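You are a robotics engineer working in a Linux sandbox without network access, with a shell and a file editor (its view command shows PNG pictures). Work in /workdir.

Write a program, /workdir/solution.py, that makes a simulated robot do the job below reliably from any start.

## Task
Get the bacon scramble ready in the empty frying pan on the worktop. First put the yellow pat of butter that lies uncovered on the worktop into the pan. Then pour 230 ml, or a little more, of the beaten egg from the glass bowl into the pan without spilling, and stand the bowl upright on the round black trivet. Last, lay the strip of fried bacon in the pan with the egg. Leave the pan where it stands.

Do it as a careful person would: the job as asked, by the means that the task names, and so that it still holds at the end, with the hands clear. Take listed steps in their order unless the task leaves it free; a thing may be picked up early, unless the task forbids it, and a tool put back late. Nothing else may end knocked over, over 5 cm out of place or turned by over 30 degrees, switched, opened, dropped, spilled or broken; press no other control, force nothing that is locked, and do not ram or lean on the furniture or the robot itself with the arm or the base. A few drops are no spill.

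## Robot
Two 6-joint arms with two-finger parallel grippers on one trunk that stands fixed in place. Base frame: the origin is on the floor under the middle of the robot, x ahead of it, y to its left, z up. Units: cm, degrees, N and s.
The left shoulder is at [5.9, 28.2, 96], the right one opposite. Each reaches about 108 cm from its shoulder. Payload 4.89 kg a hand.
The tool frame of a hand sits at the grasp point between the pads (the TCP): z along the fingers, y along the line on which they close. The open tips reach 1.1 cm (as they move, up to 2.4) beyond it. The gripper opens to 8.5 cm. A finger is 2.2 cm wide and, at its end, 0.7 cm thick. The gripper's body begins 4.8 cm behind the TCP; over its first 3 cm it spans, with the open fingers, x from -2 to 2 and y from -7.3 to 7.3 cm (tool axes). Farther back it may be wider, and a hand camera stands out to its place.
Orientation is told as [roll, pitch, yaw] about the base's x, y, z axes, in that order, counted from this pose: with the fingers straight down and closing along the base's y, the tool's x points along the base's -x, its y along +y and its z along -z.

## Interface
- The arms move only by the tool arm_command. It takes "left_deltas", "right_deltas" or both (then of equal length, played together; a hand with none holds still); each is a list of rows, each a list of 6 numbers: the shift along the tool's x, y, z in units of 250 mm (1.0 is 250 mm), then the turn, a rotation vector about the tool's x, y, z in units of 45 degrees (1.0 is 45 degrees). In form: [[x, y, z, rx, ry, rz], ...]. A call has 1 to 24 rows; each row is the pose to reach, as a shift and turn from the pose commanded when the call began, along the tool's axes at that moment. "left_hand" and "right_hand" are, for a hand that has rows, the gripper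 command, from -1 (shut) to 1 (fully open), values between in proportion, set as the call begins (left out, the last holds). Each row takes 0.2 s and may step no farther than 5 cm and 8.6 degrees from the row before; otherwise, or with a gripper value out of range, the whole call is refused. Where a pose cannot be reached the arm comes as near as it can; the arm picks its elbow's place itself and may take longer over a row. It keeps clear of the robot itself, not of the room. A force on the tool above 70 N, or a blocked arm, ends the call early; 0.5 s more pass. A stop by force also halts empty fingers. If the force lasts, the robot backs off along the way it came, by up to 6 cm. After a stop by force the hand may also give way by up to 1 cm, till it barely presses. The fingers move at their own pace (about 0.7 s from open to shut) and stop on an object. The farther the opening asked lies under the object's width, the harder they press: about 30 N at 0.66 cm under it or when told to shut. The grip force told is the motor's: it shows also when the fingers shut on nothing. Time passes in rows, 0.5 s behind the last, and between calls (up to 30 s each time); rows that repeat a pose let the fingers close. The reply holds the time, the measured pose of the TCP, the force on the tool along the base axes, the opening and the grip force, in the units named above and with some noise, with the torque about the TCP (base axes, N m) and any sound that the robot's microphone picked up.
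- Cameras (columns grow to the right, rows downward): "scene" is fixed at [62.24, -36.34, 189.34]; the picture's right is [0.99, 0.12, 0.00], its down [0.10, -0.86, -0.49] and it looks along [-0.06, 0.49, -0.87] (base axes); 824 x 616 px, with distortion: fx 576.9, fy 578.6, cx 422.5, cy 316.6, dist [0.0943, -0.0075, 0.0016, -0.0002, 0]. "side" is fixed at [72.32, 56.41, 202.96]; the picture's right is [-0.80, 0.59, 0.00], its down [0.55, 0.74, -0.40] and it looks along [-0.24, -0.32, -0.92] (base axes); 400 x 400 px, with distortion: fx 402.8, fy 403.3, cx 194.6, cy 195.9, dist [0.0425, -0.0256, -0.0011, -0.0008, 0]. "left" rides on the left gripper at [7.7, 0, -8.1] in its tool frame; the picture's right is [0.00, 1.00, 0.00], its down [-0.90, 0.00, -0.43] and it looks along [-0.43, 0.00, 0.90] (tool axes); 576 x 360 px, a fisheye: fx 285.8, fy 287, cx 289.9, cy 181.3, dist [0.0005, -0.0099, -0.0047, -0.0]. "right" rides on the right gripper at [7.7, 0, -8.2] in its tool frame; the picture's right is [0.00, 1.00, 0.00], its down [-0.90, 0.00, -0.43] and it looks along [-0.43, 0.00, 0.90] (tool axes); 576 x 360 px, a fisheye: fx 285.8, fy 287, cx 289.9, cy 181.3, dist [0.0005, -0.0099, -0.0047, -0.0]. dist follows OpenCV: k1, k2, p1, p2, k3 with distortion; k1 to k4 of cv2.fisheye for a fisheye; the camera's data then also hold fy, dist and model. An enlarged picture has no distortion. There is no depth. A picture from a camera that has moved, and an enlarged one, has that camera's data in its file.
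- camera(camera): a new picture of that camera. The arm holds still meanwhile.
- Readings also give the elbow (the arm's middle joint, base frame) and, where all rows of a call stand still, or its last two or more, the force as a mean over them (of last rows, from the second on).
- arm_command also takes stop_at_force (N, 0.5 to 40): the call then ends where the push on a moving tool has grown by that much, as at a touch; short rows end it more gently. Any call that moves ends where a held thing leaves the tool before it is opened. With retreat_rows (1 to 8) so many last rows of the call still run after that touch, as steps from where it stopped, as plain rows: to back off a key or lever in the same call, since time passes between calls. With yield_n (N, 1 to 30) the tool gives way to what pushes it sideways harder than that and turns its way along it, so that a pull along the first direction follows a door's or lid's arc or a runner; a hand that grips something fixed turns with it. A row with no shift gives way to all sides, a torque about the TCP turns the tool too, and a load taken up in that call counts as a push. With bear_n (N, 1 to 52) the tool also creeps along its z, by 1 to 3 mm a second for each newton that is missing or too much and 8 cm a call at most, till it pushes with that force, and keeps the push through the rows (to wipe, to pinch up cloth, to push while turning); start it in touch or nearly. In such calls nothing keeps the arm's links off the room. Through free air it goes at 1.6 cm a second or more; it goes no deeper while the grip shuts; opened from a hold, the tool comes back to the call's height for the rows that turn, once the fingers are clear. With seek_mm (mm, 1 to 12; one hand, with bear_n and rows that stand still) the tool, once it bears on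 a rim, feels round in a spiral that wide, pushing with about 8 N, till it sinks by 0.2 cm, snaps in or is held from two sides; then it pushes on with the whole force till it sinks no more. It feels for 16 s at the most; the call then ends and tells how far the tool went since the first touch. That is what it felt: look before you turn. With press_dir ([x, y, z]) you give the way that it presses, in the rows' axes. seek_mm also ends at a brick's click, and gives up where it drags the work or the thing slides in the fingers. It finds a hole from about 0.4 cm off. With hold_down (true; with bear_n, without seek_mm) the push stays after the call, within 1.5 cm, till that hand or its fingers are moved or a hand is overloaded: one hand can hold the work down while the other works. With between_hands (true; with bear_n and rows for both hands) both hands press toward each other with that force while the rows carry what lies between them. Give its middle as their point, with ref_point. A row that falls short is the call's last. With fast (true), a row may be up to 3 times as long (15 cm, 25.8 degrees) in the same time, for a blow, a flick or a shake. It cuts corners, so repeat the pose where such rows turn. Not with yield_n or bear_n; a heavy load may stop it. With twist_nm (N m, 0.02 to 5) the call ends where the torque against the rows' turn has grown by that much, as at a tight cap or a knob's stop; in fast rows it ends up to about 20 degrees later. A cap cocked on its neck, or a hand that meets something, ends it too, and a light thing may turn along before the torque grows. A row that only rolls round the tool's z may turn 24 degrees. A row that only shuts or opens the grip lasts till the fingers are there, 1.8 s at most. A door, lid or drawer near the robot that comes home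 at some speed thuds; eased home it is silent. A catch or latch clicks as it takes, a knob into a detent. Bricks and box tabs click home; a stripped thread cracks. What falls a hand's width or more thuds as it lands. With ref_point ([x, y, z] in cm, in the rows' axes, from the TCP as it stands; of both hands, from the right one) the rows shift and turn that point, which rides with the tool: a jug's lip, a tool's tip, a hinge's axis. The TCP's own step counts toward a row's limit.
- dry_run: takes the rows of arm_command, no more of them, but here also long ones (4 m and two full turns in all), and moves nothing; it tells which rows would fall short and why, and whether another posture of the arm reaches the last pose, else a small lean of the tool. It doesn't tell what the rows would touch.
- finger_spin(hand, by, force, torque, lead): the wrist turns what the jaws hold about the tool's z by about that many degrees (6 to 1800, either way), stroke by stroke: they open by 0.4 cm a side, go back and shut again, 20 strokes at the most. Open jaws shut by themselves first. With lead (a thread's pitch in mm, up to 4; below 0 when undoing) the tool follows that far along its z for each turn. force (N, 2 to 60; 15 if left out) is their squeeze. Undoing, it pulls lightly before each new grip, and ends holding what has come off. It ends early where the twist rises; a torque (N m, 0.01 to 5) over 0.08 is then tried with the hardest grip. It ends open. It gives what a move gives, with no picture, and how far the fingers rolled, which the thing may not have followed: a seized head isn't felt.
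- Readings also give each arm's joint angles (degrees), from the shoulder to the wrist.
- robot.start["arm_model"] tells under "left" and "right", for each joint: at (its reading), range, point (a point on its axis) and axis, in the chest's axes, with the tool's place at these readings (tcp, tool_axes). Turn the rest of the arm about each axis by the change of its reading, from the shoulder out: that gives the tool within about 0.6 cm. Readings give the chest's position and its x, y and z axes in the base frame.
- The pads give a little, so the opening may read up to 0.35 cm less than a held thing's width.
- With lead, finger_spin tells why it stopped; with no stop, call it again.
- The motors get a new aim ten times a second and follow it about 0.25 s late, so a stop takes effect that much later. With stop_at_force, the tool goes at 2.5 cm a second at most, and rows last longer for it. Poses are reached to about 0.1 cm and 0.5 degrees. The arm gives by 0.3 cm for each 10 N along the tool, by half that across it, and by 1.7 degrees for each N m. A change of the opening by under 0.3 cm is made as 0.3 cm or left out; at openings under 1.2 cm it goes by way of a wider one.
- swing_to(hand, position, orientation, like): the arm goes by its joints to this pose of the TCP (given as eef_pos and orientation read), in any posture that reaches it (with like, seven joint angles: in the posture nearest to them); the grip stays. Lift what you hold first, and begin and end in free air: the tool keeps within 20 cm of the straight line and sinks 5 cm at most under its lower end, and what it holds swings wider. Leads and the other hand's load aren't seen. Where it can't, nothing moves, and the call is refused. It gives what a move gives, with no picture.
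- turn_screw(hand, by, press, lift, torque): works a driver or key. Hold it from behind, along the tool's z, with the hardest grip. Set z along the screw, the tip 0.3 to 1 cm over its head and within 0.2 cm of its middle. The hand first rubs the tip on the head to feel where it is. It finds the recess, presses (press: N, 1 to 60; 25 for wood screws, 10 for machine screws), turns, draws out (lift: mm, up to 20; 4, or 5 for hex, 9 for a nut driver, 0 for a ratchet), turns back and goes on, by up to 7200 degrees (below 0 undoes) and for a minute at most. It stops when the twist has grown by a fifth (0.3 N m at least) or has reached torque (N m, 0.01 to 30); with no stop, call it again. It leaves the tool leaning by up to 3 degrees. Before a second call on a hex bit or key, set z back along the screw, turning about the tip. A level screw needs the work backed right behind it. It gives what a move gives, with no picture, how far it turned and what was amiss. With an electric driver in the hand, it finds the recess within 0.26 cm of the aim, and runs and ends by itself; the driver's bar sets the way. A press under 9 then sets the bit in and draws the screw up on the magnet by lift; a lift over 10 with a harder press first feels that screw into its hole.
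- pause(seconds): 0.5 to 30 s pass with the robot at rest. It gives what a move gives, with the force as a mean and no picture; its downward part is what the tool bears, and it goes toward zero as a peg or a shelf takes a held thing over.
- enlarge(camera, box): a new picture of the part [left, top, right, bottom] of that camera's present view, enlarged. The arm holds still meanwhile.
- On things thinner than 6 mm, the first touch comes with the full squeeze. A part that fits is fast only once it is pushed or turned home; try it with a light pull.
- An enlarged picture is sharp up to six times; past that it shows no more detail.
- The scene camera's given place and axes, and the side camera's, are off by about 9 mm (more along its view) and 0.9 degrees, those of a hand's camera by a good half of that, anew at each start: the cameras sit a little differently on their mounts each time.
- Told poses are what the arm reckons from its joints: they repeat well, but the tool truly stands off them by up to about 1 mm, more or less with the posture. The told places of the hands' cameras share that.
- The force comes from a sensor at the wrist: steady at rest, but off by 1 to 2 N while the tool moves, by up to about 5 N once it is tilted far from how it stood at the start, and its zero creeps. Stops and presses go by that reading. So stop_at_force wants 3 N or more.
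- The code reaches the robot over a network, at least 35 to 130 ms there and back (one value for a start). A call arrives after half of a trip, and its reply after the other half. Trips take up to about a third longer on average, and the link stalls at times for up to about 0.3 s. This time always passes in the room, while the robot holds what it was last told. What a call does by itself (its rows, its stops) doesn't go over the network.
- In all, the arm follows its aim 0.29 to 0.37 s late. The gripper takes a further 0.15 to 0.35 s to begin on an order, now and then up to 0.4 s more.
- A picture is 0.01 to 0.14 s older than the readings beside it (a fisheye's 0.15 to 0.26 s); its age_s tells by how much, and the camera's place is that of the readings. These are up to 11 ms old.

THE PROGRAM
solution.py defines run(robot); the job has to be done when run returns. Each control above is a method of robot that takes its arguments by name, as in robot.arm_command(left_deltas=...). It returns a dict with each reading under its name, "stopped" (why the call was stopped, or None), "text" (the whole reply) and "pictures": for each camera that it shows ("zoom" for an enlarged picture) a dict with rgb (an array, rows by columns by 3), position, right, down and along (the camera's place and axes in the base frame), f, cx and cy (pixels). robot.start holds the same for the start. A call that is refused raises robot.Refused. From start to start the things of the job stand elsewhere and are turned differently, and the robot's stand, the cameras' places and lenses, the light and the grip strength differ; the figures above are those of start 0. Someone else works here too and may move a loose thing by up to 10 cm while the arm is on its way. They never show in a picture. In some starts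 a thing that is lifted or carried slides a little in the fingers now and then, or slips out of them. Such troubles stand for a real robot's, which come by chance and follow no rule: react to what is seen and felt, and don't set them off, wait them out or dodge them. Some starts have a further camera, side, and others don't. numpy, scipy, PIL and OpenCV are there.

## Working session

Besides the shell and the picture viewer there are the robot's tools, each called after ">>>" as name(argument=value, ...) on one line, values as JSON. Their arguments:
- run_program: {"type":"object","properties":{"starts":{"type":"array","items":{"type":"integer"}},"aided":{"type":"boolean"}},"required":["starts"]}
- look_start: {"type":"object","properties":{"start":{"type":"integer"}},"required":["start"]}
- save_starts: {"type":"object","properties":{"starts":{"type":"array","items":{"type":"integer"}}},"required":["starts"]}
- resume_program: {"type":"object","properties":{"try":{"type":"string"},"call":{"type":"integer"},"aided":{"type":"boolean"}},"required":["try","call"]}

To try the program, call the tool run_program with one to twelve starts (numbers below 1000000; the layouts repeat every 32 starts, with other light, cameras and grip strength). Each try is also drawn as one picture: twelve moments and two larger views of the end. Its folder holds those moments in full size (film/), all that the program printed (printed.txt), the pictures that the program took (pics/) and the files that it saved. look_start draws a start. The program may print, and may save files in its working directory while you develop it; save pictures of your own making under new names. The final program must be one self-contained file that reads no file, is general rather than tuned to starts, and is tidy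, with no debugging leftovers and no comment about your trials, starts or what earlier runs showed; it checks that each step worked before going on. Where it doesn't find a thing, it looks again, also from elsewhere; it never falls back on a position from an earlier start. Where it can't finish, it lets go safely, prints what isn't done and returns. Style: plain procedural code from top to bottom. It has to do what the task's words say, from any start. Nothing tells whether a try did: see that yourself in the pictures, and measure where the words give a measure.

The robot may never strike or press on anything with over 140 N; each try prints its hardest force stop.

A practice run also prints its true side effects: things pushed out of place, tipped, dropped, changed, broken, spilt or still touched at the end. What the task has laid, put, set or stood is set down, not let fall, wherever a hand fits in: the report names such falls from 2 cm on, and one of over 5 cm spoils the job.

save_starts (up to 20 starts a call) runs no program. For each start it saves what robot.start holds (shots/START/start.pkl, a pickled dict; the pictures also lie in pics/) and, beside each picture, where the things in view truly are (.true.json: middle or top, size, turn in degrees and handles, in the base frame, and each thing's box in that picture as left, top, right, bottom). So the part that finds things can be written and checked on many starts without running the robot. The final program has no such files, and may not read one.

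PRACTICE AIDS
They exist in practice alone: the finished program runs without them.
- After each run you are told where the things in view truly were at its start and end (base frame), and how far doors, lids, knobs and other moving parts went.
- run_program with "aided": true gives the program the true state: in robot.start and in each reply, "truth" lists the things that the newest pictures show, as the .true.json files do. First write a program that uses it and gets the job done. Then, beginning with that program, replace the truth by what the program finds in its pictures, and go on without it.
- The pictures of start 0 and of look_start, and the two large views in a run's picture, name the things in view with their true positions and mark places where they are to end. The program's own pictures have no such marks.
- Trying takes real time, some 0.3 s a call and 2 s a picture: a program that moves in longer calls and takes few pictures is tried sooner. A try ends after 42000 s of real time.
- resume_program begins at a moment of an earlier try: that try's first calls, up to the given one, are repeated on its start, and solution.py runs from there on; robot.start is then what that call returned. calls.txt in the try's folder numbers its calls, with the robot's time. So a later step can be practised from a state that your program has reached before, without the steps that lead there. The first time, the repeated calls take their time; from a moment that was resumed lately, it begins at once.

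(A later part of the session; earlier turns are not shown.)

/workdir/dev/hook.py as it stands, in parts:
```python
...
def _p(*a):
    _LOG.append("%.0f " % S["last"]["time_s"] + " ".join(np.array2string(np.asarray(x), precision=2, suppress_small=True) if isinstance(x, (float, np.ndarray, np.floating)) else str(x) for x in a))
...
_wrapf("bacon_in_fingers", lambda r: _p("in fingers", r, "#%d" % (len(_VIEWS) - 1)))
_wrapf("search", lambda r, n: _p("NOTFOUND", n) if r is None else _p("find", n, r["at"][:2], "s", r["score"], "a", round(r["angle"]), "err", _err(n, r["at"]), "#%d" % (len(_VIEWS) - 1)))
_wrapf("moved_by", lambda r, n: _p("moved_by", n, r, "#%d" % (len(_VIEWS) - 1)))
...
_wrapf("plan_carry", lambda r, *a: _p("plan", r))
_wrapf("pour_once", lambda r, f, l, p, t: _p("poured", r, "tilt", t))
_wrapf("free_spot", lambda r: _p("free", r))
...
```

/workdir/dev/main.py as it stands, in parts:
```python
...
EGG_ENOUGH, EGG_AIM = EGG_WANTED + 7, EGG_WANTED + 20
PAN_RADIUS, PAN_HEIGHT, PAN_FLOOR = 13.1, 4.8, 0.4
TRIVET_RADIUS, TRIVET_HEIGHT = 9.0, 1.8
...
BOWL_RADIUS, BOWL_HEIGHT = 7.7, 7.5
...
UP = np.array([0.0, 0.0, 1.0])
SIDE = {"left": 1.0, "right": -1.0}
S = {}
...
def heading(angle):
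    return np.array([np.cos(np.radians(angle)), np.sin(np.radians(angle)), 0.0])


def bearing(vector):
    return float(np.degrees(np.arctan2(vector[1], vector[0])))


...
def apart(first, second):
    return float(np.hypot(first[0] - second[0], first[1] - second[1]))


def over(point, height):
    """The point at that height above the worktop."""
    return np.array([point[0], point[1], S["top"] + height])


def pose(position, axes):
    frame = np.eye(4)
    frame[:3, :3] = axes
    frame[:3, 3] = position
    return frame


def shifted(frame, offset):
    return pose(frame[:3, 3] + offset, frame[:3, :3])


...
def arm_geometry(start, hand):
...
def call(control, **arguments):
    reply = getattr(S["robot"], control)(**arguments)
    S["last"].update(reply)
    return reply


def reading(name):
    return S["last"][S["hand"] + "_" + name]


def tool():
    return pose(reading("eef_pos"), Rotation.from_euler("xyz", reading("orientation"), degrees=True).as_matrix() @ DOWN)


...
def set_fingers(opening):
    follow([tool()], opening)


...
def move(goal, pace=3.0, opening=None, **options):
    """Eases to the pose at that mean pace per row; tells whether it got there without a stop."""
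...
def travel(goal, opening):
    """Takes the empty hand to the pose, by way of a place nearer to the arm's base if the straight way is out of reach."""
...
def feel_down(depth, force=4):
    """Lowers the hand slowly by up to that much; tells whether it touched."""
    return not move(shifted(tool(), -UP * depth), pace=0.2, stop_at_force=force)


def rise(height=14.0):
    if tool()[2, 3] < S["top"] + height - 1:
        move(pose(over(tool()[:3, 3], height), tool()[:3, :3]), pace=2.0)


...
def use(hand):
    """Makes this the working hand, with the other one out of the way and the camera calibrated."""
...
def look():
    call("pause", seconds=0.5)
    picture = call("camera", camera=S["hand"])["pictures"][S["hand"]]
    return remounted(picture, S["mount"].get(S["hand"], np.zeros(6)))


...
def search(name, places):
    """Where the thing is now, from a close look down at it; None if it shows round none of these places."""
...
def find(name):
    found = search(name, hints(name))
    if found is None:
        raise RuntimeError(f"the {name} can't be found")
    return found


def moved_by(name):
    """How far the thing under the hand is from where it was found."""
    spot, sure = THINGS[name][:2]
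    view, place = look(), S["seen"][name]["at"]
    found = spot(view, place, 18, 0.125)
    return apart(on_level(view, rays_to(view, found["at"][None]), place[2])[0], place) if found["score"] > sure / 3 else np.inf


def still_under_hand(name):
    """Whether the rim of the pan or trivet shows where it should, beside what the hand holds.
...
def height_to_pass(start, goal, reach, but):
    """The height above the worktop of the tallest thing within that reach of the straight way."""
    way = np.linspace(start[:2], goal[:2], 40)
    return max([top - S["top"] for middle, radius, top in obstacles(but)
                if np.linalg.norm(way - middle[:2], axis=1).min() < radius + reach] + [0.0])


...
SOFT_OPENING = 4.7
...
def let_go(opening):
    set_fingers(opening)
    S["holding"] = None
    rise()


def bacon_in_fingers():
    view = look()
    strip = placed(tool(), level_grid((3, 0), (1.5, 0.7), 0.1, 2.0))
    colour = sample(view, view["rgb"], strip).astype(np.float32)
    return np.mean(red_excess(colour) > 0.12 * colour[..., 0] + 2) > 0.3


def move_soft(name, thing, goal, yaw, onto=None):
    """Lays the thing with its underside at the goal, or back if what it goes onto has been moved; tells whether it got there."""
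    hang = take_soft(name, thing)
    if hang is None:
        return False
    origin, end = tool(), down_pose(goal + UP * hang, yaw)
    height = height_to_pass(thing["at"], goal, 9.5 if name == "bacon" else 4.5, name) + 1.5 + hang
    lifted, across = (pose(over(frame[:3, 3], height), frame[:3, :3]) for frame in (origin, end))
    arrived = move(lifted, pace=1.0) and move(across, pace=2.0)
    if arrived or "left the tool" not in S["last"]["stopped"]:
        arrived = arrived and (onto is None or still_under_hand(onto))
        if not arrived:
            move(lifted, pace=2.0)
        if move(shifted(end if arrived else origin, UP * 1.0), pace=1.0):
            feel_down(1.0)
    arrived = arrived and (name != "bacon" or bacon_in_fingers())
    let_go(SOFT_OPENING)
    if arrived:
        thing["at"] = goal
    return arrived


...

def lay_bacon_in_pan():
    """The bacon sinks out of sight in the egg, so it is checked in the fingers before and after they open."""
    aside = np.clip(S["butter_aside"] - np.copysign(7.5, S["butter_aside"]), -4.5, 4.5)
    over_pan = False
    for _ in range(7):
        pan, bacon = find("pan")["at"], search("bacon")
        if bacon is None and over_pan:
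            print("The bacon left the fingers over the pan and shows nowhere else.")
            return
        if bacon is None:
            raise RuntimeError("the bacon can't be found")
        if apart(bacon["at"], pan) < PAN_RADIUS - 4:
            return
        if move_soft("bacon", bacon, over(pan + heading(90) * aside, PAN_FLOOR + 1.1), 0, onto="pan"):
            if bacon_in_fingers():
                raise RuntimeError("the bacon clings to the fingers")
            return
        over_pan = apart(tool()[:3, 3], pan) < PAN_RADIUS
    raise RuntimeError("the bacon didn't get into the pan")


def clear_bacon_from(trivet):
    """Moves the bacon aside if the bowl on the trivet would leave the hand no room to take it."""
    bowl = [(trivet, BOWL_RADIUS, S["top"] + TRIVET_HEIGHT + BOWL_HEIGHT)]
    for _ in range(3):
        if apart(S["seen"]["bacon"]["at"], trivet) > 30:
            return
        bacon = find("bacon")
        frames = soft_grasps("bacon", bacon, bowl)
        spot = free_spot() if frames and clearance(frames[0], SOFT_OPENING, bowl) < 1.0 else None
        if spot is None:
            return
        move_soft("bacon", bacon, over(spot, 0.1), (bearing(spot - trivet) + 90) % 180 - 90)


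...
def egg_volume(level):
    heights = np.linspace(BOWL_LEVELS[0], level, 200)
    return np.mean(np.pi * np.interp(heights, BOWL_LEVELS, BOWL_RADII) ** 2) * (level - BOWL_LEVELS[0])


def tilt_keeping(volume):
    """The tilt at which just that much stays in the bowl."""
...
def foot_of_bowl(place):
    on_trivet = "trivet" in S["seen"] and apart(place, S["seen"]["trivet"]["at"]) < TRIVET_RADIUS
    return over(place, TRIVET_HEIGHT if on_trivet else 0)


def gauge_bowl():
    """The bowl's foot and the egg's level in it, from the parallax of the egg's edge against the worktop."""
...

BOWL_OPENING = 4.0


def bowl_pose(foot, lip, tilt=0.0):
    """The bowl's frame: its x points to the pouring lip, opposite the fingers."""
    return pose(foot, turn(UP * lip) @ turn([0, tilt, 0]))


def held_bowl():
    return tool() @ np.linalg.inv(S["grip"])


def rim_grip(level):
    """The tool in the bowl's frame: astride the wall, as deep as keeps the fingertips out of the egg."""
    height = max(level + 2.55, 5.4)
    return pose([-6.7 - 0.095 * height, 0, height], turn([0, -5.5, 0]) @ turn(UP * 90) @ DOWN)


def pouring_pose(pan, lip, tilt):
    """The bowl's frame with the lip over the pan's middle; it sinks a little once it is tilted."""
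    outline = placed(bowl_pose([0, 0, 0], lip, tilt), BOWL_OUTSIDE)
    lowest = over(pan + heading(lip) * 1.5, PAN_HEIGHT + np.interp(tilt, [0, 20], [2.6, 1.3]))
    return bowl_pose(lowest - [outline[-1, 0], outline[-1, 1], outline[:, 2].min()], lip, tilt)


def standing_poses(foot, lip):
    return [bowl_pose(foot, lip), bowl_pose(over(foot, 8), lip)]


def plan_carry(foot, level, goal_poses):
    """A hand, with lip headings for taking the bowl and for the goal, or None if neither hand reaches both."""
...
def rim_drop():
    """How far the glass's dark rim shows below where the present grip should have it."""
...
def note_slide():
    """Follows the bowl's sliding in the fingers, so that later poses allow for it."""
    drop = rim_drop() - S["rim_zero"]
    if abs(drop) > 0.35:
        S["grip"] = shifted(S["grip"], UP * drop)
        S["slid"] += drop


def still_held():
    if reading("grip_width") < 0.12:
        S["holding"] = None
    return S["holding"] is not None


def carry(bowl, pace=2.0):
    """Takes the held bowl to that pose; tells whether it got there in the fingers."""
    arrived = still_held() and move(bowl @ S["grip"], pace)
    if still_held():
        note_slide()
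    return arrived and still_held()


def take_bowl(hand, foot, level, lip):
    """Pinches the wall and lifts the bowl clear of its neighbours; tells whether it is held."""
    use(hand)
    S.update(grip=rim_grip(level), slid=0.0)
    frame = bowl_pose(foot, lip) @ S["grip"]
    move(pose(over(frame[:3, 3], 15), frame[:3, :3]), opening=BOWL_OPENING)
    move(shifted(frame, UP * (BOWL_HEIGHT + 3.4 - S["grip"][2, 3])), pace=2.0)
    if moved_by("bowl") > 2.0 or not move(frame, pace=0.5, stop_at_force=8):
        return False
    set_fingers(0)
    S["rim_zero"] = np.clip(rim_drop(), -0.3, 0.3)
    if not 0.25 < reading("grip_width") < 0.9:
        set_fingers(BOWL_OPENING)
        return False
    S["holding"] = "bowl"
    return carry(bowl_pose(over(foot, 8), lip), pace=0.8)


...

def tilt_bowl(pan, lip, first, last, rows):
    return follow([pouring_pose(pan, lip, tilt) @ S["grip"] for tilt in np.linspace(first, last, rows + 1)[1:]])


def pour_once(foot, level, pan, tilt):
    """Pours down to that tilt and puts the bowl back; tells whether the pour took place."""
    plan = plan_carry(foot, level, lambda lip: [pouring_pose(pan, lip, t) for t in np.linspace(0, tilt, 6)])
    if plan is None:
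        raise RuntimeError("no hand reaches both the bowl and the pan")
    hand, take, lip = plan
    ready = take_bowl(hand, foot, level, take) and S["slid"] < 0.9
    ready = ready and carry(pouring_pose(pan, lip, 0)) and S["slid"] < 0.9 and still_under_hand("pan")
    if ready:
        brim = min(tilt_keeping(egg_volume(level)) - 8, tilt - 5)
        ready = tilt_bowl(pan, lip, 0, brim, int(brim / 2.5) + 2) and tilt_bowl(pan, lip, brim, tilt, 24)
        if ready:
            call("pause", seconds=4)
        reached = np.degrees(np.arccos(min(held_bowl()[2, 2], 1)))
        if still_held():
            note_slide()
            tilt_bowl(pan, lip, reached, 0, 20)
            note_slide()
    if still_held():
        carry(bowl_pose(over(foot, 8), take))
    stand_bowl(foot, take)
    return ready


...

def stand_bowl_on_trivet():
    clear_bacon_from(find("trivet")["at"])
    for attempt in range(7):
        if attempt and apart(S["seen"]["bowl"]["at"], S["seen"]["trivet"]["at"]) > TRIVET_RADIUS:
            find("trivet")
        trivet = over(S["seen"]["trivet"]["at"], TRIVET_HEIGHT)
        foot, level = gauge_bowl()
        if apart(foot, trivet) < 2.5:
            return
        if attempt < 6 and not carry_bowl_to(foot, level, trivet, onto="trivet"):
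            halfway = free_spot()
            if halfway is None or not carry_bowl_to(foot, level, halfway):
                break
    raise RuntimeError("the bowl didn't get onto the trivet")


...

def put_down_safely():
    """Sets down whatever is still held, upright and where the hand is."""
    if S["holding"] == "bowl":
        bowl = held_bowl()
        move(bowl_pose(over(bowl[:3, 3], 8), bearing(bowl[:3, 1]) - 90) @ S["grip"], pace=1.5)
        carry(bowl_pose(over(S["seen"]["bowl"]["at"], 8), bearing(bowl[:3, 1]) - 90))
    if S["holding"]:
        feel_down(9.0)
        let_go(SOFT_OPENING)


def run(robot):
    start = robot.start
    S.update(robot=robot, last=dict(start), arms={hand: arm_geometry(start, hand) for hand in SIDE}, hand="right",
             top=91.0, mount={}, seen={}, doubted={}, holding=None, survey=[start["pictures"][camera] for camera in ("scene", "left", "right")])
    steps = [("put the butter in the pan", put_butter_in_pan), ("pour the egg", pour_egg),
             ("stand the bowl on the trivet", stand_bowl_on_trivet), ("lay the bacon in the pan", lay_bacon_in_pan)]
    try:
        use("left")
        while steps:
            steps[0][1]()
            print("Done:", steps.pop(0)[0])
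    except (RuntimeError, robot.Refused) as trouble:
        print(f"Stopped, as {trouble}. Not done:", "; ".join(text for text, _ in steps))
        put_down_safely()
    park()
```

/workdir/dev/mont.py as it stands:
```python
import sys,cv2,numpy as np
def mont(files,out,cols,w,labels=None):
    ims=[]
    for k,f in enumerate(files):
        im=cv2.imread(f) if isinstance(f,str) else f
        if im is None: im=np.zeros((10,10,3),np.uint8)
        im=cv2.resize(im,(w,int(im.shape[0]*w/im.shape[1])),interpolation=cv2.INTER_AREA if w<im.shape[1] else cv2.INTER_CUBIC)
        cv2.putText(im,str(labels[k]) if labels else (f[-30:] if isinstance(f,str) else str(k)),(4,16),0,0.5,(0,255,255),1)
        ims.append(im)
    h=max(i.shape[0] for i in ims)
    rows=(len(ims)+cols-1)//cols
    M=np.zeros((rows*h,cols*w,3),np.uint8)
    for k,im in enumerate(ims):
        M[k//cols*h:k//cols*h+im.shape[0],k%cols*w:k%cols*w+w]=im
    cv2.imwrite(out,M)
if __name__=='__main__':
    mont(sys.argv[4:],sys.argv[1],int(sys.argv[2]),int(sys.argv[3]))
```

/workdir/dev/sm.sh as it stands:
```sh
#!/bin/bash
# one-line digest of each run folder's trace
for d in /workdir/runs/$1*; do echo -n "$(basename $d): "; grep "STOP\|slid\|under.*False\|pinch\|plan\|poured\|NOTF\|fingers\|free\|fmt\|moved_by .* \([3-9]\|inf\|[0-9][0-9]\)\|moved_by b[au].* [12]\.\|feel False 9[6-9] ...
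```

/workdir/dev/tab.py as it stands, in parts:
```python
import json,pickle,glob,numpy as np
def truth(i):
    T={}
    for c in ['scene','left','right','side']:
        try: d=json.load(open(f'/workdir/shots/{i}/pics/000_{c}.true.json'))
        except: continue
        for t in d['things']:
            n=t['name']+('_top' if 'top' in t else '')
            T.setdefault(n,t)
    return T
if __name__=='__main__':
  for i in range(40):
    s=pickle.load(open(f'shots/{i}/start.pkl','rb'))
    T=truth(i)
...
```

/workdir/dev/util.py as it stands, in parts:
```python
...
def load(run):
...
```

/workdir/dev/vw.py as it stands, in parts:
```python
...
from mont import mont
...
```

```bash
cd /workdir; cat > /tmp/ed.py <<'E'
import re
p='/workdir/dev/main.py'; s=open(p).read()
def rep(a,b,n=1):
    global s
    assert s.count(a)==n,(s.count(a),a)
    s=s.replace(a,b)
def between(a,b,new):
    global s
    i=s.index(a); j=s.index(b,i)
    s=s[:i]+new+s[j:]
# soft things
rep('''    arrived = move(lifted, pace=1.0) and move(across, pace=2.0)
    if arrived or "left the tool" not in S["last"]["stopped"]:
''','''    arrived = move(lifted, pace=1.0) and move(across, pace=2.0)
    if "left the tool" not in (S["last"]["stopped"] or ""):
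''')
rep('''    let_go(SOFT_OPENING)
    if arrived:
        thing["at"] = goal
    return arrived
''','''    thing["at"] = over(tool()[:3, 3], thing["at"][2] - S["top"])
    let_go(SOFT_OPENING)
    return arrived
''')
between('def lay_bacon_in_pan():','def clear_bacon_from','''def lay_bacon_in_pan():
    """The bacon sinks out of sight in the egg, so it is checked in the fingers before and after they open."""
    aside = np.clip(S["butter_aside"] - np.copysign(7.5, S["butter_aside"]), -4.5, 4.5)
    for _ in range(7):
        pan, last = find("pan")["at"], S["seen"]["bacon"]["at"]
        bacon = search("bacon", [last, (last + S["bacon_from"]) / 2]) if apart(last, pan) < PAN_RADIUS else find("bacon")
        if bacon is None:
            print("The bacon left the fingers over the pan and shows nowhere round it.")
            return
        if apart(bacon["at"], pan) < PAN_RADIUS - 4:
            return
        S["bacon_from"] = bacon["at"]
        if move_soft("bacon", bacon, over(pan + heading(90) * aside, PAN_FLOOR + 1.1), 0, onto="pan"):
            if bacon_in_fingers():
                raise RuntimeError("the bacon clings to the fingers")
            return
    raise RuntimeError("the bacon didn't get into the pan")


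''')
rep('''    aside = np.clip(S["butter_aside"] - np.copysign(7.5, S["butter_aside"]), -4.5, 4.5)
    for _ in range(7):''','''    aside = np.clip(S["butter_aside"] - np.copysign(7.5, S["butter_aside"]), -4.5, 4.5)
    origin = find("bacon")["at"]
    for _ in range(7):''')
rep('''(last + S["bacon_from"]) / 2])''','''(last + origin) / 2])''')
rep('''        S["bacon_from"] = bacon["at"]
''','')
rep('''    origin = find("bacon")["at"]
    for _ in range(7):''','''    origin = S["seen"]["bacon"]["at"]
    for _ in range(7):''')
# bowl
rep('''    on_trivet = "trivet" in S["seen"] and apart(place, S["seen"]["trivet"]["at"]) < TRIVET_RADIUS
    return over(place, TRIVET_HEIGHT if on_trivet else 0)
''','''    supports = (("trivet", TRIVET_RADIUS, TRIVET_HEIGHT), ("pan", PAN_RADIUS, PAN_FLOOR))
    return over(place, sum(height for name, radius, height in supports
                           if name in S["seen"] and apart(place, S["seen"][name]["at"]) < radius))
''')
rep('''BOWL_OPENING = 4.0
''','''BOWL_OPENING = 4.0
BOWL_LOW, BOWL_HIGH = 1.3, 8.0  # the foot's heights: close over what is under it, and over all that lies about
''')
rep('''[2.6, 1.3]''','''[2.2, 1.3]''')
rep('''bowl_pose(over(foot, 8), lip)]


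def plan_carry''','''bowl_pose(over(foot, BOWL_HIGH), lip)]


def way_to_pan(foot, take, pan, lip):
    """The bowl's poses from its place to the pouring pose: as low as may be up to the pan, then over the rim."""
    end = pouring_pose(pan, lip, 0)
    way = np.linspace(foot, end[:3, 3], 80)
    beside = way[max(np.argmax([apart(point, pan) < PAN_RADIUS + BOWL_RADIUS + 2.5 for point in way]) - 1, 0)]
    low = height_to_pass(foot, beside, BOWL_RADIUS, "bowl") + BOWL_LOW
    return [bowl_pose(point, take) for point in (over(foot, low), over(beside, low), np.append(beside[:2], end[2, 3]))] + [end]


def plan_carry''')
between('def carry(bowl, pace=2.0):','def tilt_bowl','''def carry(bowls, pace=2.0):
    """Takes the held bowl through these poses; tells whether it got there in the fingers."""
    arrived = all(still_held() and move(bowl @ S["grip"], pace) for bowl in bowls)
    if still_held():
        note_slide()
    return arrived and still_held()


def take_bowl(hand, foot, level, lip):
    """Pinches the bowl's wall; tells whether it is held."""
    use(hand)
    S.update(grip=rim_grip(level), slid=0.0)
    frame = bowl_pose(foot, lip) @ S["grip"]
    ready = travel(pose(over(frame[:3, 3], 15), frame[:3, :3]), BOWL_OPENING)
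    ready = ready and move(shifted(frame, UP * (BOWL_HEIGHT + 3.4 - S["grip"][2, 3])), pace=2.0)
    if not (ready and moved_by("bowl") < 2.0 and move(frame, pace=0.5, stop_at_force=8)):
        return False
    set_fingers(0)
    S["rim_zero"] = np.clip(rim_drop(), -0.3, 0.3)
    if not 0.25 < reading("grip_width") < 0.9:
        set_fingers(BOWL_OPENING)
        return False
    S["holding"] = "bowl"
    return True


def stand_bowl(foot, lip):
    """Lowers the held bowl till the support takes its weight, and lets go."""
    carry([bowl_pose(foot + UP * BOWL_LOW, lip)], pace=1.0)
    if still_held():
        feel_down(4.0)
    let_go(BOWL_OPENING)


''')
rep('''def still_held():
    if reading("grip_width") < 0.12:
        S["holding"] = None
    return S["holding"] is not None
''','''def still_held():
    """Whether the bowl is in the fingers; keeps track of where it is, or was lost."""
    if S["holding"]:
        S["seen"]["bowl"]["at"] = held_bowl()[:3, 3]
    if reading("grip_width") < 0.12:
        S["holding"] = None
    return S["holding"] is not None
''')
between('def pour_once(','def stand_bowl_on_trivet','''def pour_once(foot, level, pan, tilt, home):
    """Pours down to that tilt and stands the bowl at its home; tells whether the pour began."""
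    plan = plan_carry(foot, level, lambda lip: [pouring_pose(pan, lip, t) for t in np.linspace(0, tilt, 6)])
    if plan is None:
        raise RuntimeError("no hand reaches both the bowl and the pan")
    hand, take, lip = plan
    way, back = way_to_pan(foot, take, pan, lip), way_to_pan(home, take, pan, lip)[2::-1]
    ready = take_bowl(hand, foot, level, take) and carry(way[:2], pace=1.2) and S["slid"] < 0.9
    if not ready:
        back = back[2:]
    ready = ready and carry(way[2:]) and S["slid"] < 0.9 and still_under_hand("pan")
    if ready:
        brim = min(tilt_keeping(egg_volume(level)) - 8, tilt - 5)
        if tilt_bowl(pan, lip, 0, brim, int(brim / 2.5) + 2) and tilt_bowl(pan, lip, brim, tilt, 24):
            call("pause", seconds=4)
        reached = np.degrees(np.arccos(min(held_bowl()[2, 2], 1)))
        if still_held():
            note_slide()
            tilt_bowl(pan, lip, reached, 0, 20)
            note_slide()
    carry(back[:-1])
    carry(back[-1:])
    stand_bowl(home, take)
    return ready


def pour_egg():
    """Pours to the tilt that leaves the right rest, measures the rest, and tops up where it falls short."""
    foot, level = gauge_bowl()
    home, poured, extra = foot, 0.0, 0.0
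    for _ in range(8):
        pan, before = find("pan")["at"], egg_volume(level)
        if apart(foot, pan) > PAN_RADIUS:
            home = foot
        tilt = min(tilt_keeping(before + poured - EGG_AIM) + extra, 78)
        began = pour_once(foot, level, pan, tilt, home)
        foot, level = gauge_bowl()
        gone = before - egg_volume(level)
        if began:
            poured += gone
            extra = min(tilt - tilt_keeping(egg_volume(level)), 6)
            print(f"Egg poured: {poured:.0f} ml")
        elif gone > 12:
            print(f"About {gone:.0f} ml of egg got spilled.")
        if poured >= EGG_ENOUGH:
            return
    raise RuntimeError("too little egg got into the pan")


def carry_bowl_to(foot, level, goal, onto=None):
    """Stands the bowl at the goal, or back if what it goes onto has been moved; False if no hand reaches."""
    plan = plan_carry(foot, level, lambda lip: standing_poses(goal, lip))
    if plan is None:
        return False
    hand, take, lip = plan
    way = [bowl_pose(over(foot + share * (goal - foot), BOWL_HIGH), take + share * (lip - take)) for share in (0, 0.5, 1)]
    held = take_bowl(hand, foot, level, take) and carry(way[:1], pace=1.0) and S["slid"] < 1.5
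    if held and carry(way[1:2]) and carry(way[2:]) and (onto is None or still_under_hand(onto)):
        stand_bowl(goal, lip)
    else:
        carry(way[:1])
        stand_bowl(foot, take)
    return True


''')
between('def put_down_safely():','def run(robot)','''def put_down_safely():
    """Sets down whatever is still held, the bowl upright and on bare worktop."""
    if S["holding"] == "bowl":
        bowl = held_bowl()
        lip = bearing(bowl[:3, 1]) - 90
        carry([bowl_pose(over(place, BOWL_HIGH), lip) for place in (bowl[:3, 3], S["bowl_from"])], pace=1.5)
    if S["holding"]:
        feel_down(9.0)
        let_go(SOFT_OPENING)


''')
rep('''    S.update(grip=rim_grip(level), slid=0.0)''','''    S.update(grip=rim_grip(level), slid=0.0, bowl_from=foot)''')
rep('''the bowl upright and on bare worktop."""''','''the bowl upright and where it was taken from."""''')
rep('''    except (RuntimeError, robot.Refused) as trouble:''','''    except Exception as trouble:''')
open(p,'w').write(s)
h=open('/workdir/dev/hook.py').read()
h=h.replace('lambda r, n: _p("NOTFOUND"','lambda r, n, pl: _p("NOTFOUND"').replace('lambda r, f, l, p, t: _p("poured"','lambda r, f, l, p, t, h: _p("poured"')
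open('/workdir/dev/hook.py','w').write(h)
E
python /tmp/ed.py; python -m pyflakes dev/main.py; cat dev/main.py dev/hook.py > solution.py; python - <<'E'
import sys; sys.path.insert(0,'/workdir/dev')
from tab import truth
import numpy as np
o=[]
for i in range(32):
    T=truth(i); p=np.array(T['pan_top']['top'][:2]); b=np.array(T['glass mixing bowl']['centre'][:2]); o.append('%d:%.0f'%(i,np.linalg.norm(p-b)))
print(*o)
E
```

```text
0:32 1:31 2:36 3:28 4:27 5:32 6:35 7:28 8:31 9:35 10:28 11:33 12:33 13:38 14:30 15:27 16:31 17:24 18:27 19:27 20:27 21:27 22:27 23:30 24:29 25:25 26:23 27:33 28:27 29:34 30:29 31:27
python3.13: No module named pyflakes
```

>>> run_program(starts=[0,1,2,3,7])

```text
start 0: the program ran to its end; ended at 561 s after 383 calls; force stops 0; side effects: none; picture: runs/011_start0/film.png
truly, at the start (base frame, cm): pat of butter middle [58.0, 0.0, 91.7]; pan top [63.3, 37.9, 91.4], turned 121.0 degrees; glass mixing bowl middle [78.0, 10.0, 94.8], turned -90.0 degrees; frying pan middle [58.4, 46.1, 95.2], turned 121.0 degrees; trivet top [52.3, -18.6, 92.8], turned 87.0 degrees; strip of fried bacon middle [51.6, 8.8, 91.3], turned -47.0 degrees; trivet middle [52.3, -18.6, 91.9], turned 87.0 degrees
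truly, at the end (base frame, cm): pat of butter middle [63.2, 42.0, 92.1]; pan top [63.0, 36.4, 91.4], turned 119.0 degrees; glass mixing bowl middle [52.4, -18.9, 96.6], turned -92.0 degrees; frying pan middle [58.3, 44.8, 95.2], turned 119.0 degrees; trivet top [52.3, -18.6, 92.8], turned 87.0 degrees; strip of fried bacon middle [58.8, 23.8, 91.3], turned -17.0 degrees
truly, parts that move: toaster browning dial turns from 0 (shut) to 250 (open) degrees: 100 at the start, 100 to 100 on the way, 100 at the end; top drawer slides from 0 (shut) to 630 (open) mm: 0 at the start, 0 to 0 on the way, 0 at the end; egg carton lid turns from 0 (shut) to 150 (open) degrees: -0 at the start, -0 to -0 on the way, -0 at the end; toaster cancel button slides from 0 (shut) to 2 (open) mm: -0 at the start, -0 to -0 on the way, -0 at the end; toaster lever slides from 0 (shut) to 76 (open) mm: -0 at the start, -0 to -0 on the way, -0 at the end; second drawer slides from 0 (shut) to 630 (open) mm: 0 at the start, 0 to 0 on the way, 0 at the end; range oven dial turns from 0 (shut) to 260 (open) degrees: 0 at the start, 0 to 0 on the way, 0 at the end
Done: put the butter in the pan
Egg poured: 257 ml
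Done: pour the egg
Done: stand the bowl on the trivet
Stopped, as the bacon didn't get into the pan. Not done: lay the bacon in the pan

start 1: the program ran to its end; ended at 491 s after 302 calls; force stops 0; side effects: none; picture: runs/011_start1/film.png
truly, at the start (base frame, cm): pat of butter middle [53.0, 0.0, 91.7]; pan top [62.4, 40.6, 91.4], turned 88.0 degrees; glass mixing bowl middle [74.9, 12.3, 94.8], turned -178.0 degrees; frying pan middle [62.7, 50.1, 95.2], turned 88.0 degrees; trivet top [46.8, -27.7, 92.8], turned -180.0 degrees; strip of fried bacon middle [43.4, 13.6, 91.3], turned -60.0 degrees; trivet middle [46.8, -27.7, 91.9], turned -180.0 degrees
truly, at the end (base frame, cm): pat of butter middle [62.6, 42.4, 92.1]; pan top [62.4, 40.6, 91.4], turned 88.0 degrees; glass mixing bowl middle [46.6, -27.9, 96.6], turned 180.0 degrees; frying pan middle [62.7, 50.1, 95.2], turned 88.0 degrees; trivet top [46.8, -27.7, 92.8], turned -179.0 degrees; strip of fried bacon middle [62.2, 36.3, 91.7], turned 7.0 degrees; dish cloth middle [51.0, -70.3, 91.1], its own corners [[38.9, -60.8, 91.1], [41.0, -81.2, 91.1], [61.7, -79.2, 91.5], [59.6, -58.9, 91.1]], 100% lying open; trivet middle [46.8, -27.7, 91.9], turned -179.0 degrees
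truly, parts that move: toaster browning dial turns from 0 (shut) to 250 (open) degrees: 100 at the start, 100 to 100 on the way, 100 at the end; top drawer slides from 0 (shut) to 630 (open) mm: 0 at the start, 0 to 0 on the way, 0 at the end; toaster cancel button slides from 0 (shut) to 2 (open) mm: -0 at the start, -0 to -0 on the way, -0 at the end; toaster lever slides from 0 (shut) to 76 (open) mm: -0 at the start, -0 to -0 on the way, -0 at the end; egg carton lid turns from 0 (shut) to 150 (open) degrees: -0 at the start, -0 to -0 on the way, -0 at the end; second drawer slides from 0 (shut) to 630 (open) mm: 0 at the start, 0 to 0 on the way, 0 at the end; range oven dial turns from 0 (shut) to 260 (open) degrees: 0 at the start, 0 to 0 on the way, 0 at the end
Done: put the butter in the pan
Egg poured: 256 ml
Done: pour the egg
Done: stand the bowl on the trivet
Done: lay the bacon in the pan

start 2: the program ran to its end; ended at 266 s after 187 calls; force stops 0; side effects: none; picture: runs/011_start2/film.png
truly, at the start (base frame, cm): pat of butter middle [53.0, -5.0, 91.7]; pan top [51.7, 34.4, 91.4], turned 90.0 degrees; glass mixing bowl middle [73.0, 5.0, 94.8], turned -90.0 degrees; frying pan middle [51.7, 44.0, 95.2], turned 90.0 degrees; trivet top [46.1, -20.8, 92.8], turned -125.0 degrees; strip of fried bacon middle [56.1, 6.0, 91.3], turned -39.0 degrees; trivet middle [46.1, -20.8, 91.9], turned -125.0 degrees; toaster browning dial middle [81.7, 43.5, 94.8], turned to 100.0 degrees (shut 0.0, open 250.0); toaster cancel button middle [82.0, 49.5, 94.8], slid to -0.0 (shut 0.0, open 0.2); toaster lever middle [92.6, 46.5, 103.6], slid to -0.0 (shut 0.0, open 7.6)
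truly, at the end (base frame, cm): pat of butter middle [51.5, 41.4, 93.1]; pan top [51.7, 34.4, 91.4], turned 90.0 degrees; glass mixing bowl middle [73.0, 5.0, 94.8], turned -90.0 degrees; frying pan middle [51.7, 44.0, 95.2], turned 90.0 degrees; trivet top [46.1, -20.8, 92.8], turned -125.0 degrees; strip of fried bacon middle [56.1, 6.0, 91.3], turned -39.0 degrees
truly, parts that move: toaster browning dial turns from 0 (shut) to 250 (open) degrees: 100 at the start, 100 to 100 on the way, 100 at the end; toaster cancel button slides from 0 (shut) to 2 (open) mm: -0 at the start, -0 to -0 on the way, -0 at the end; toaster lever slides from 0 (shut) to 76 (open) mm: -0 at the start, -0 to -0 on the way, -0 at the end; top drawer slides from 0 (shut) to 630 (open) mm: 0 at the start, 0 to 0 on the way, 0 at the end; egg carton lid turns from 0 (shut) to 150 (open) degrees: -0 at the start, -0 to -0 on the way, -0 at the end; range oven dial turns from 0 (shut) to 260 (open) degrees: 0 at the start, 0 to 0 on the way, 0 at the end; second drawer slides from 0 (shut) to 630 (open) mm: 0 at the start, 0 to 0 on the way, 0 at the end
Stopped, as the butter can't be found. Not done: put the butter in the pan; pour the egg; stand the bowl on the trivet; lay the bacon in the pan

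start 3: the program ran to its end; ended at 551 s after 322 calls; force stops 0; side effects: none; picture: runs/011_start3/film.png
truly, at the start (base frame, cm): pat of butter middle [58.0, 5.0, 91.7]; pan top [68.0, 40.0, 91.4], turned 90.0 degrees; glass mixing bowl middle [83.4, 17.1, 94.8], turned -96.0 degrees; frying pan middle [68.0, 49.5, 95.2], turned 90.0 degrees; trivet top [58.2, -21.2, 92.8], turned -86.0 degrees; strip of fried bacon middle [46.7, 35.8, 91.3], turned 89.0 degrees; trivet middle [58.2, -21.2, 91.9], turned -86.0 degrees; slice of thick bread middle [79.5, -21.0, 93.8]; whisk middle [80.0, 0.1, 93.0], turned 159.0 degrees; toaster browning dial middle [86.7, 53.5, 94.8], turned to 100.0 degrees (shut 0.0, open 250.0)
truly, at the end (base frame, cm): pat of butter middle [68.5, 48.8, 92.1]; pan top [68.0, 40.0, 91.4], turned 90.0 degrees; glass mixing bowl middle [58.3, -21.5, 96.6], turned -97.0 degrees; frying pan middle [68.0, 49.5, 95.2], turned 90.0 degrees; trivet top [58.2, -21.2, 92.8], turned -86.0 degrees; strip of fried bacon middle [67.8, 41.2, 91.7], turned 5.0 degrees; dish cloth middle [56.0, -65.4, 91.1], its own corners [[43.9, -55.8, 91.1], [46.0, -76.2, 91.1], [66.7, -74.2, 91.5], [64.6, -53.9, 91.1]], 100% lying open
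truly, parts that move: toaster browning dial turns from 0 (shut) to 250 (open) degrees: 100 at the start, 100 to 100 on the way, 100 at the end; top drawer slides from 0 (shut) to 630 (open) mm: 0 at the start, 0 to 0 on the way, 0 at the end; toaster cancel button slides from 0 (shut) to 2 (open) mm: -0 at the start, -0 to -0 on the way, -0 at the end; egg carton lid turns from 0 (shut) to 150 (open) degrees: -0 at the start, -0 to -0 on the way, -0 at the end; toaster lever slides from 0 (shut) to 76 (open) mm: -0 at the start, -0 to -0 on the way, -0 at the end; dial turns from 0 (shut) to 355 (open) degrees: 0 at the start, 0 to 0 on the way, 0 at the end; range oven dial turns from 0 (shut) to 260 (open) degrees: 0 at the start, 0 to 0 on the way, 0 at the end
Done: put the butter in the pan
Egg poured: 246 ml
Done: pour the egg
Done: stand the bowl on the trivet
Done: lay the bacon in the pan

start 7: the program ran to its end; ended at 575 s after 354 calls; force stops 0; side effects: none; picture: runs/011_start7/film.png
truly, at the start (base frame, cm): pat of butter middle [58.0, -5.0, 91.7]; pan top [68.0, 31.1, 91.4], turned 179.0 degrees; glass mixing bowl middle [78.0, 5.0, 94.8], turned -90.0 degrees; frying pan middle [58.5, 31.3, 95.2], turned 179.0 degrees; trivet top [49.4, -19.9, 92.8], turned 91.0 degrees; strip of fried bacon middle [57.9, 6.1, 91.3], turned 63.0 degrees; trivet middle [49.4, -19.9, 91.9], turned 91.0 degrees
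truly, at the end (base frame, cm): pat of butter middle [68.0, 37.5, 92.1]; pan top [68.0, 31.1, 91.4], turned 179.0 degrees; glass mixing bowl middle [49.3, -20.2, 96.6], turned -92.0 degrees; frying pan middle [58.5, 31.3, 95.2], turned 179.0 degrees; trivet top [49.4, -19.9, 92.8], turned 91.0 degrees; strip of fried bacon middle [67.7, 30.0, 91.7], turned 7.0 degrees
truly, parts that move: toaster browning dial turns from 0 (shut) to 250 (open) degrees: 100 at the start, 100 to 100 on the way, 100 at the end; top drawer slides from 0 (shut) to 630 (open) mm: 0 at the start, 0 to 0 on the way, 0 at the end; toaster cancel button slides from 0 (shut) to 2 (open) mm: -0 at the start, -0 to -0 on the way, -0 at the end; toaster lever slides from 0 (shut) to 76 (open) mm: -0 at the start, -0 to -0 on the way, -0 at the end; egg carton lid turns from 0 (shut) to 150 (open) degrees: -0 at the start, -0 to -0 on the way, -0 at the end; second drawer slides from 0 (shut) to 630 (open) mm: 0 at the start, 0 to 0 on the way, 0 at the end; range oven dial turns from 0 (shut) to 260 (open) degrees: 0 at the start, 0 to 0 on the way, 0 at the end
Done: put the butter in the pan
Egg poured: 252 ml
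Done: pour the egg
Done: stand the bowl on the trivet
Done: lay the bacon in the pan
```

```bash
cd /workdir; dev/sm.sh 011; echo; sed -n '/under pan/,$p' runs/011_start2/trace.txt | cut -c1-120; grep -A30 "under trivet" runs/011_start0/trace.txt | cut -c1-120
```

```text
011_start0: 125 pinch butter True 3.2 2.3; 174 plan ('left', -70, -70); 234 poured True tilt 60.65; 289 plan ('left', -70, -70); 439 STOP None 1 left the tool; [51.63 8.89 93.51] off 0.04 w 2.76; 450 pinch bacon True 2.73 5.1; 455 STOP bacon 12 left the tool; [61.02 30.89 99.74] off 5.57 w 2.52; 
011_start1: 117 pinch butter True 3.33 2.4; 172 plan ('left', -70, -70); 217 slid 0.35 #25; 224 slid 0.35 #26; 227 slid 0.35 #27; 230 slid 0.35 #28; 236 poured True tilt 56.33; 289 plan ('left', -70, -70); 470 pinch bacon True 2.75 3.8; 483 in fingers True #53; 487 in fingers False #54; 
011_start2: 114 pinch butter True 3.32 2.7; 263 NOTFOUND butter; 
011_start3: 177 pinch butter True 3.33 1.8; 230 plan ('left', -70, -70); 252 slid 0.6 #32; 267 slid 0.6 #34; 273 slid 0.6 #35; 280 slid 0.6 #36; 283 slid 0.6 #37; 285 slid 0.6 #38; 292 poured True tilt 47.43; 345 plan ('left', -70, -70); 369 slid 0.7 #50; 374 slid 0.7 #51; 378 slid 1.15 #52; 383 slid 1.15 #54; 527 pinch bacon True 2.88 2.8; 542 in fingers True #63; 547 in fingers False #64; 
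011_start7: 114 pinch butter True 3.16 2.8; 166 plan ('left', -70, -70); 224 slid 0.4 #27; 230 poured True tilt 56.79; 288 plan ('left', -70, -70); 455 pinch bacon True 2.79 2.5; 457 STOP bacon 7 left the tool; [57.72 6.28 99.52] off 0.16 w 2.67; 552 pinch bacon True 2.79 3.1; 566 in fingers True #56; 571 in fingers False #57; 

123 under pan True #10
128 feel False 94.12 0.8
134 find pan [51.62 34.38] s 0.66 a 0 err  #11
206 calib right [ 0.19 -0.26  0.01 -0.01  0.71  0.21] 91.02
263 NOTFOUND butter
320 under trivet True #43
326 feel True 98.18 -5.5
339 find bowl [ 52.32 -18.72] s 0.98 a -90 err  #45
347 gauge [ 52.36 -18.87  92.72] 1.5 114 err 
358 find pan [63.25 38.  ] s 0.69 a 0 err  #49
362 find bacon [51.67  8.9 ] s 0.96 a 133 err  #50
369 moved_by bacon 0.09 #51
372 feel True 93.06 0.9
439 STOP None stopped in row 1 (left hand): the held thing left the tool;  [51.63  8.89 93.51] off 0.04 w 2.76
450 pinch bacon True 2.73 5.1
455 STOP bacon stopped in row 12 (left hand): the held thing left the tool; [61.02 30.89 99.74] off 5.57 w 2.52
460 find pan [63.25 38.  ] s 0.7 a 0 err  #52
465 find bacon [58.88 24.08] s 0.93 a 164 err  #54
470 moved_by bacon 0.36 #55
474 feel True 94.14 0.3
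479 find pan [63.   37.12] s 0.7 a 0 err  #56
482 find bacon [58.75 23.63] s 0.92 a 164 err  #57
487 moved_by bacon 0.26 #58
490 feel True 94.19 0.7
495 find pan [63.   36.75] s 0.69 a 0 err  #59
498 find bacon [58.7  23.53] s 0.88 a 163 err  #60
503 moved_by bacon 0.2 #61
506 feel True 94.13 1.2
512 find pan [63.   36.62] s 0.69 a 0 err  #62
515 find bacon [58.72 23.45] s 0.86 a 163 err  #63
520 moved_by bacon 0.28 #64
523 feel True 94.14 -0.1
528 find pan [63.  36.5] s 0.69 a 0 err  #65
531 find bacon [58.7  23.37] s 0.82 a 163 err  #66
536 moved_by bacon 0.31 #67
539 feel True 94.18 0.6
```

```bash
cd /workdir; python dev/vw.py 3 500 011_start2:10,11,12,13 011_start0:52,55
```

```text
(no output)
```

View /workdir/dev/m0.jpg

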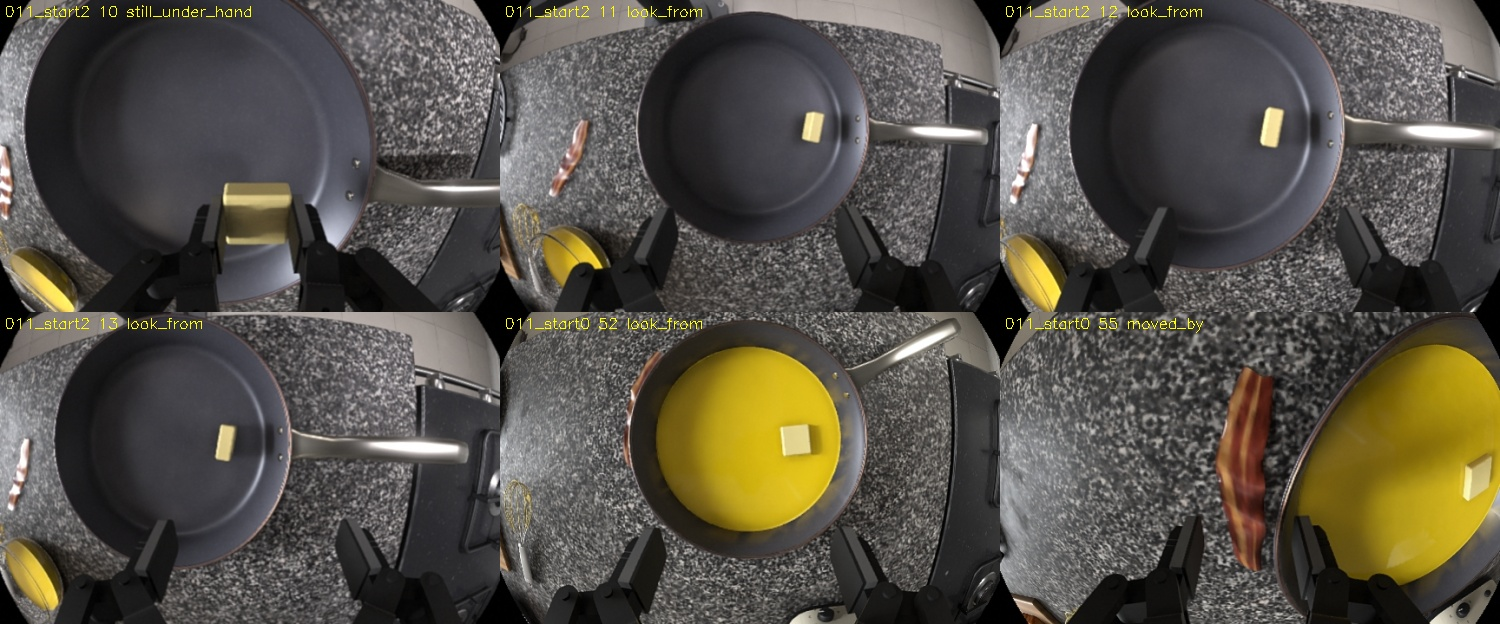

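```bash
cd /workdir; awk '$2>120 && $2<133' runs/011_start2/calls.txt | tr '\n' ';'; echo; awk '$2>453 && $2<472' runs/011_start0/calls.txt | tr '\n' ';'
cat > dev/exp_head.py <<'E'

def boot(robot, top, mount):
    start = robot.start
    import pickle
    st0 = pickle.load(open('/workdir/shots/0/start.pkl','rb')) if 'arm_model' not in start else start
    S.update(robot=robot, last=dict(start), arms={hand: arm_geometry(st0, hand) for hand in SIDE}, hand="left",
             top=top, mount={"left": np.array(mount)}, seen={}, doubted={}, holding=None, survey=[])
def truth_of(name):
    return [(t["centre"], t.get("size")) for t in S["last"].get("truth", []) if name in t["name"] and "centre" in t]
E
head -1 runs/011_start2/trace.txt runs/011_start0/trace.txt
```

```text
70 122.2 s arm_command;71 123.3 s pause;72 123.4 s camera;73 125.5 s arm_command;74 127.5 s arm_command;75 128.8 s arm_command;76 130.8 s arm_command;77 132.4 s arm_command;
299 454.6 s arm_command;300 456.0 s arm_command;301 457.4 s arm_command;302 459.3 s arm_command;303 460.3 s pause;304 460.4 s camera;305 461.9 s arm_command;306 462.9 s pause;307 463.0 s camera;308 464.4 s arm_command;309 465.4 s pause;310 465.5 s camera;311 467.7 s arm_command;312 469.3 s arm_command;313 470.4 s pause;314 470.4 s camera;==> runs/011_start2/trace.txt <==
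30 calib left [ 0.25 -0.09  0.25 -0.23 -0.26 -0.78] 91.02

==> runs/011_start0/trace.txt <==
28 calib left [-0.07  0.26  0.26  0.22 -0.61  0.02] 90.92
```

```bash
cd /workdir; cat > /tmp/e.py <<'E'
def run(robot):
    boot(robot, 91.02, [0.25,-0.09,0.25,-0.23,-0.26,-0.78])
    def rep(s):
        look(); print(s, np.round(tool()[:3,3],2), reading("grip_width"), truth_of("butter"))
    rep("held")
    set_fingers(4.7); rep("open")
    rep("wait")
    for i in range(3):
        move(shifted(tool(), UP*1.0), pace=1.0); rep("up")
    rise(); rep("top")
E
cat dev/main.py dev/exp_head.py /tmp/e.py > solution.py
```

```text
(no output)
```

>>> resume_program(try="011_start2", call=74, aided=true)

```text
start 2: the program ran to its end; ended at 143 s after 19 calls; force stops 0; side effects: none; picture: runs/012_start2/film.png
truly, at the start (base frame, cm): pat of butter middle [53.0, -5.0, 91.7]; pan top [51.7, 34.4, 91.4], turned 90.0 degrees; glass mixing bowl middle [73.0, 5.0, 94.8], turned -90.0 degrees; frying pan middle [51.7, 44.0, 95.2], turned 90.0 degrees; trivet top [46.1, -20.8, 92.8], turned -125.0 degrees; strip of fried bacon middle [56.1, 6.0, 91.3], turned -39.0 degrees; trivet middle [46.1, -20.8, 91.9], turned -125.0 degrees; toaster browning dial middle [81.7, 43.5, 94.8], turned to 100.0 degrees (shut 0.0, open 250.0); toaster cancel button middle [82.0, 49.5, 94.8], slid to -0.0 (shut 0.0, open 0.2); toaster lever middle [92.6, 46.5, 103.6], slid to -0.0 (shut 0.0, open 7.6)
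truly, at the end (base frame, cm): pat of butter middle [51.5, 41.8, 93.1]; pan top [51.7, 34.4, 91.4], turned 90.0 degrees; glass mixing bowl middle [73.0, 5.0, 94.8], turned -90.0 degrees; frying pan middle [51.7, 44.0, 95.2], turned 90.0 degrees; trivet top [46.1, -20.8, 92.8], turned -125.0 degrees; strip of fried bacon middle [56.1, 6.0, 91.3], turned -39.0 degrees; toaster browning dial middle [81.7, 43.5, 94.8], turned to 100.0 degrees (shut 0.0, open 250.0); top drawer middle [69.1, 35.0, 77.6], slid to 0.0 (shut 0.0, open 63.0); toaster cancel button middle [82.0, 49.5, 94.8], slid to -0.0 (shut 0.0, open 0.2); range oven dial middle [42.2, 73.5, 85.3], turned to 0.0 degrees (shut 0.0, open 260.0); toaster lever middle [92.6, 46.5, 103.6], slid to -0.0 (shut 0.0, open 7.6); toaster middle [95.7, 46.5, 100.5], turned -90.0 degrees
truly, parts that move: toaster browning dial turns from 0 (shut) to 250 (open) degrees: 100 at the start, 100 to 100 on the way, 100 at the end; toaster cancel button slides from 0 (shut) to 2 (open) mm: -0 at the start, -0 to -0 on the way, -0 at the end; toaster lever slides from 0 (shut) to 76 (open) mm: -0 at the start, -0 to -0 on the way, -0 at the end; top drawer slides from 0 (shut) to 630 (open) mm: 0 at the start, 0 to 0 on the way, 0 at the end; egg carton lid turns from 0 (shut) to 150 (open) degrees: -0 at the start, -0 to -0 on the way, -0 at the end; range oven dial turns from 0 (shut) to 260 (open) degrees: 0 at the start, 0 to 0 on the way, 0 at the end; second drawer slides from 0 (shut) to 630 (open) mm: 0 at the start, 0 to 0 on the way, 0 at the end
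held [51.67 39.99 94.13] 3.28 [([51.7, 40.0, 92.3], None)]
open [51.67 39.99 94.13] 4.68 [([51.7, 40.7, 92.2], None)]
wait [51.67 39.99 94.13] 4.68 [([51.7, 40.7, 92.2], None)]
up [51.66 40.01 95.11] 4.68 [([51.7, 40.7, 92.7], None)]
up [51.64 40.07 96.12] 4.68 [([51.6, 41.1, 93.0], None)]
up [51.64 40.09 97.07] 4.72 [([51.5, 41.8, 93.1], None)]
top [ 51.62  40.08 105.07] 4.72 [([51.5, 41.8, 93.1], None)]
```

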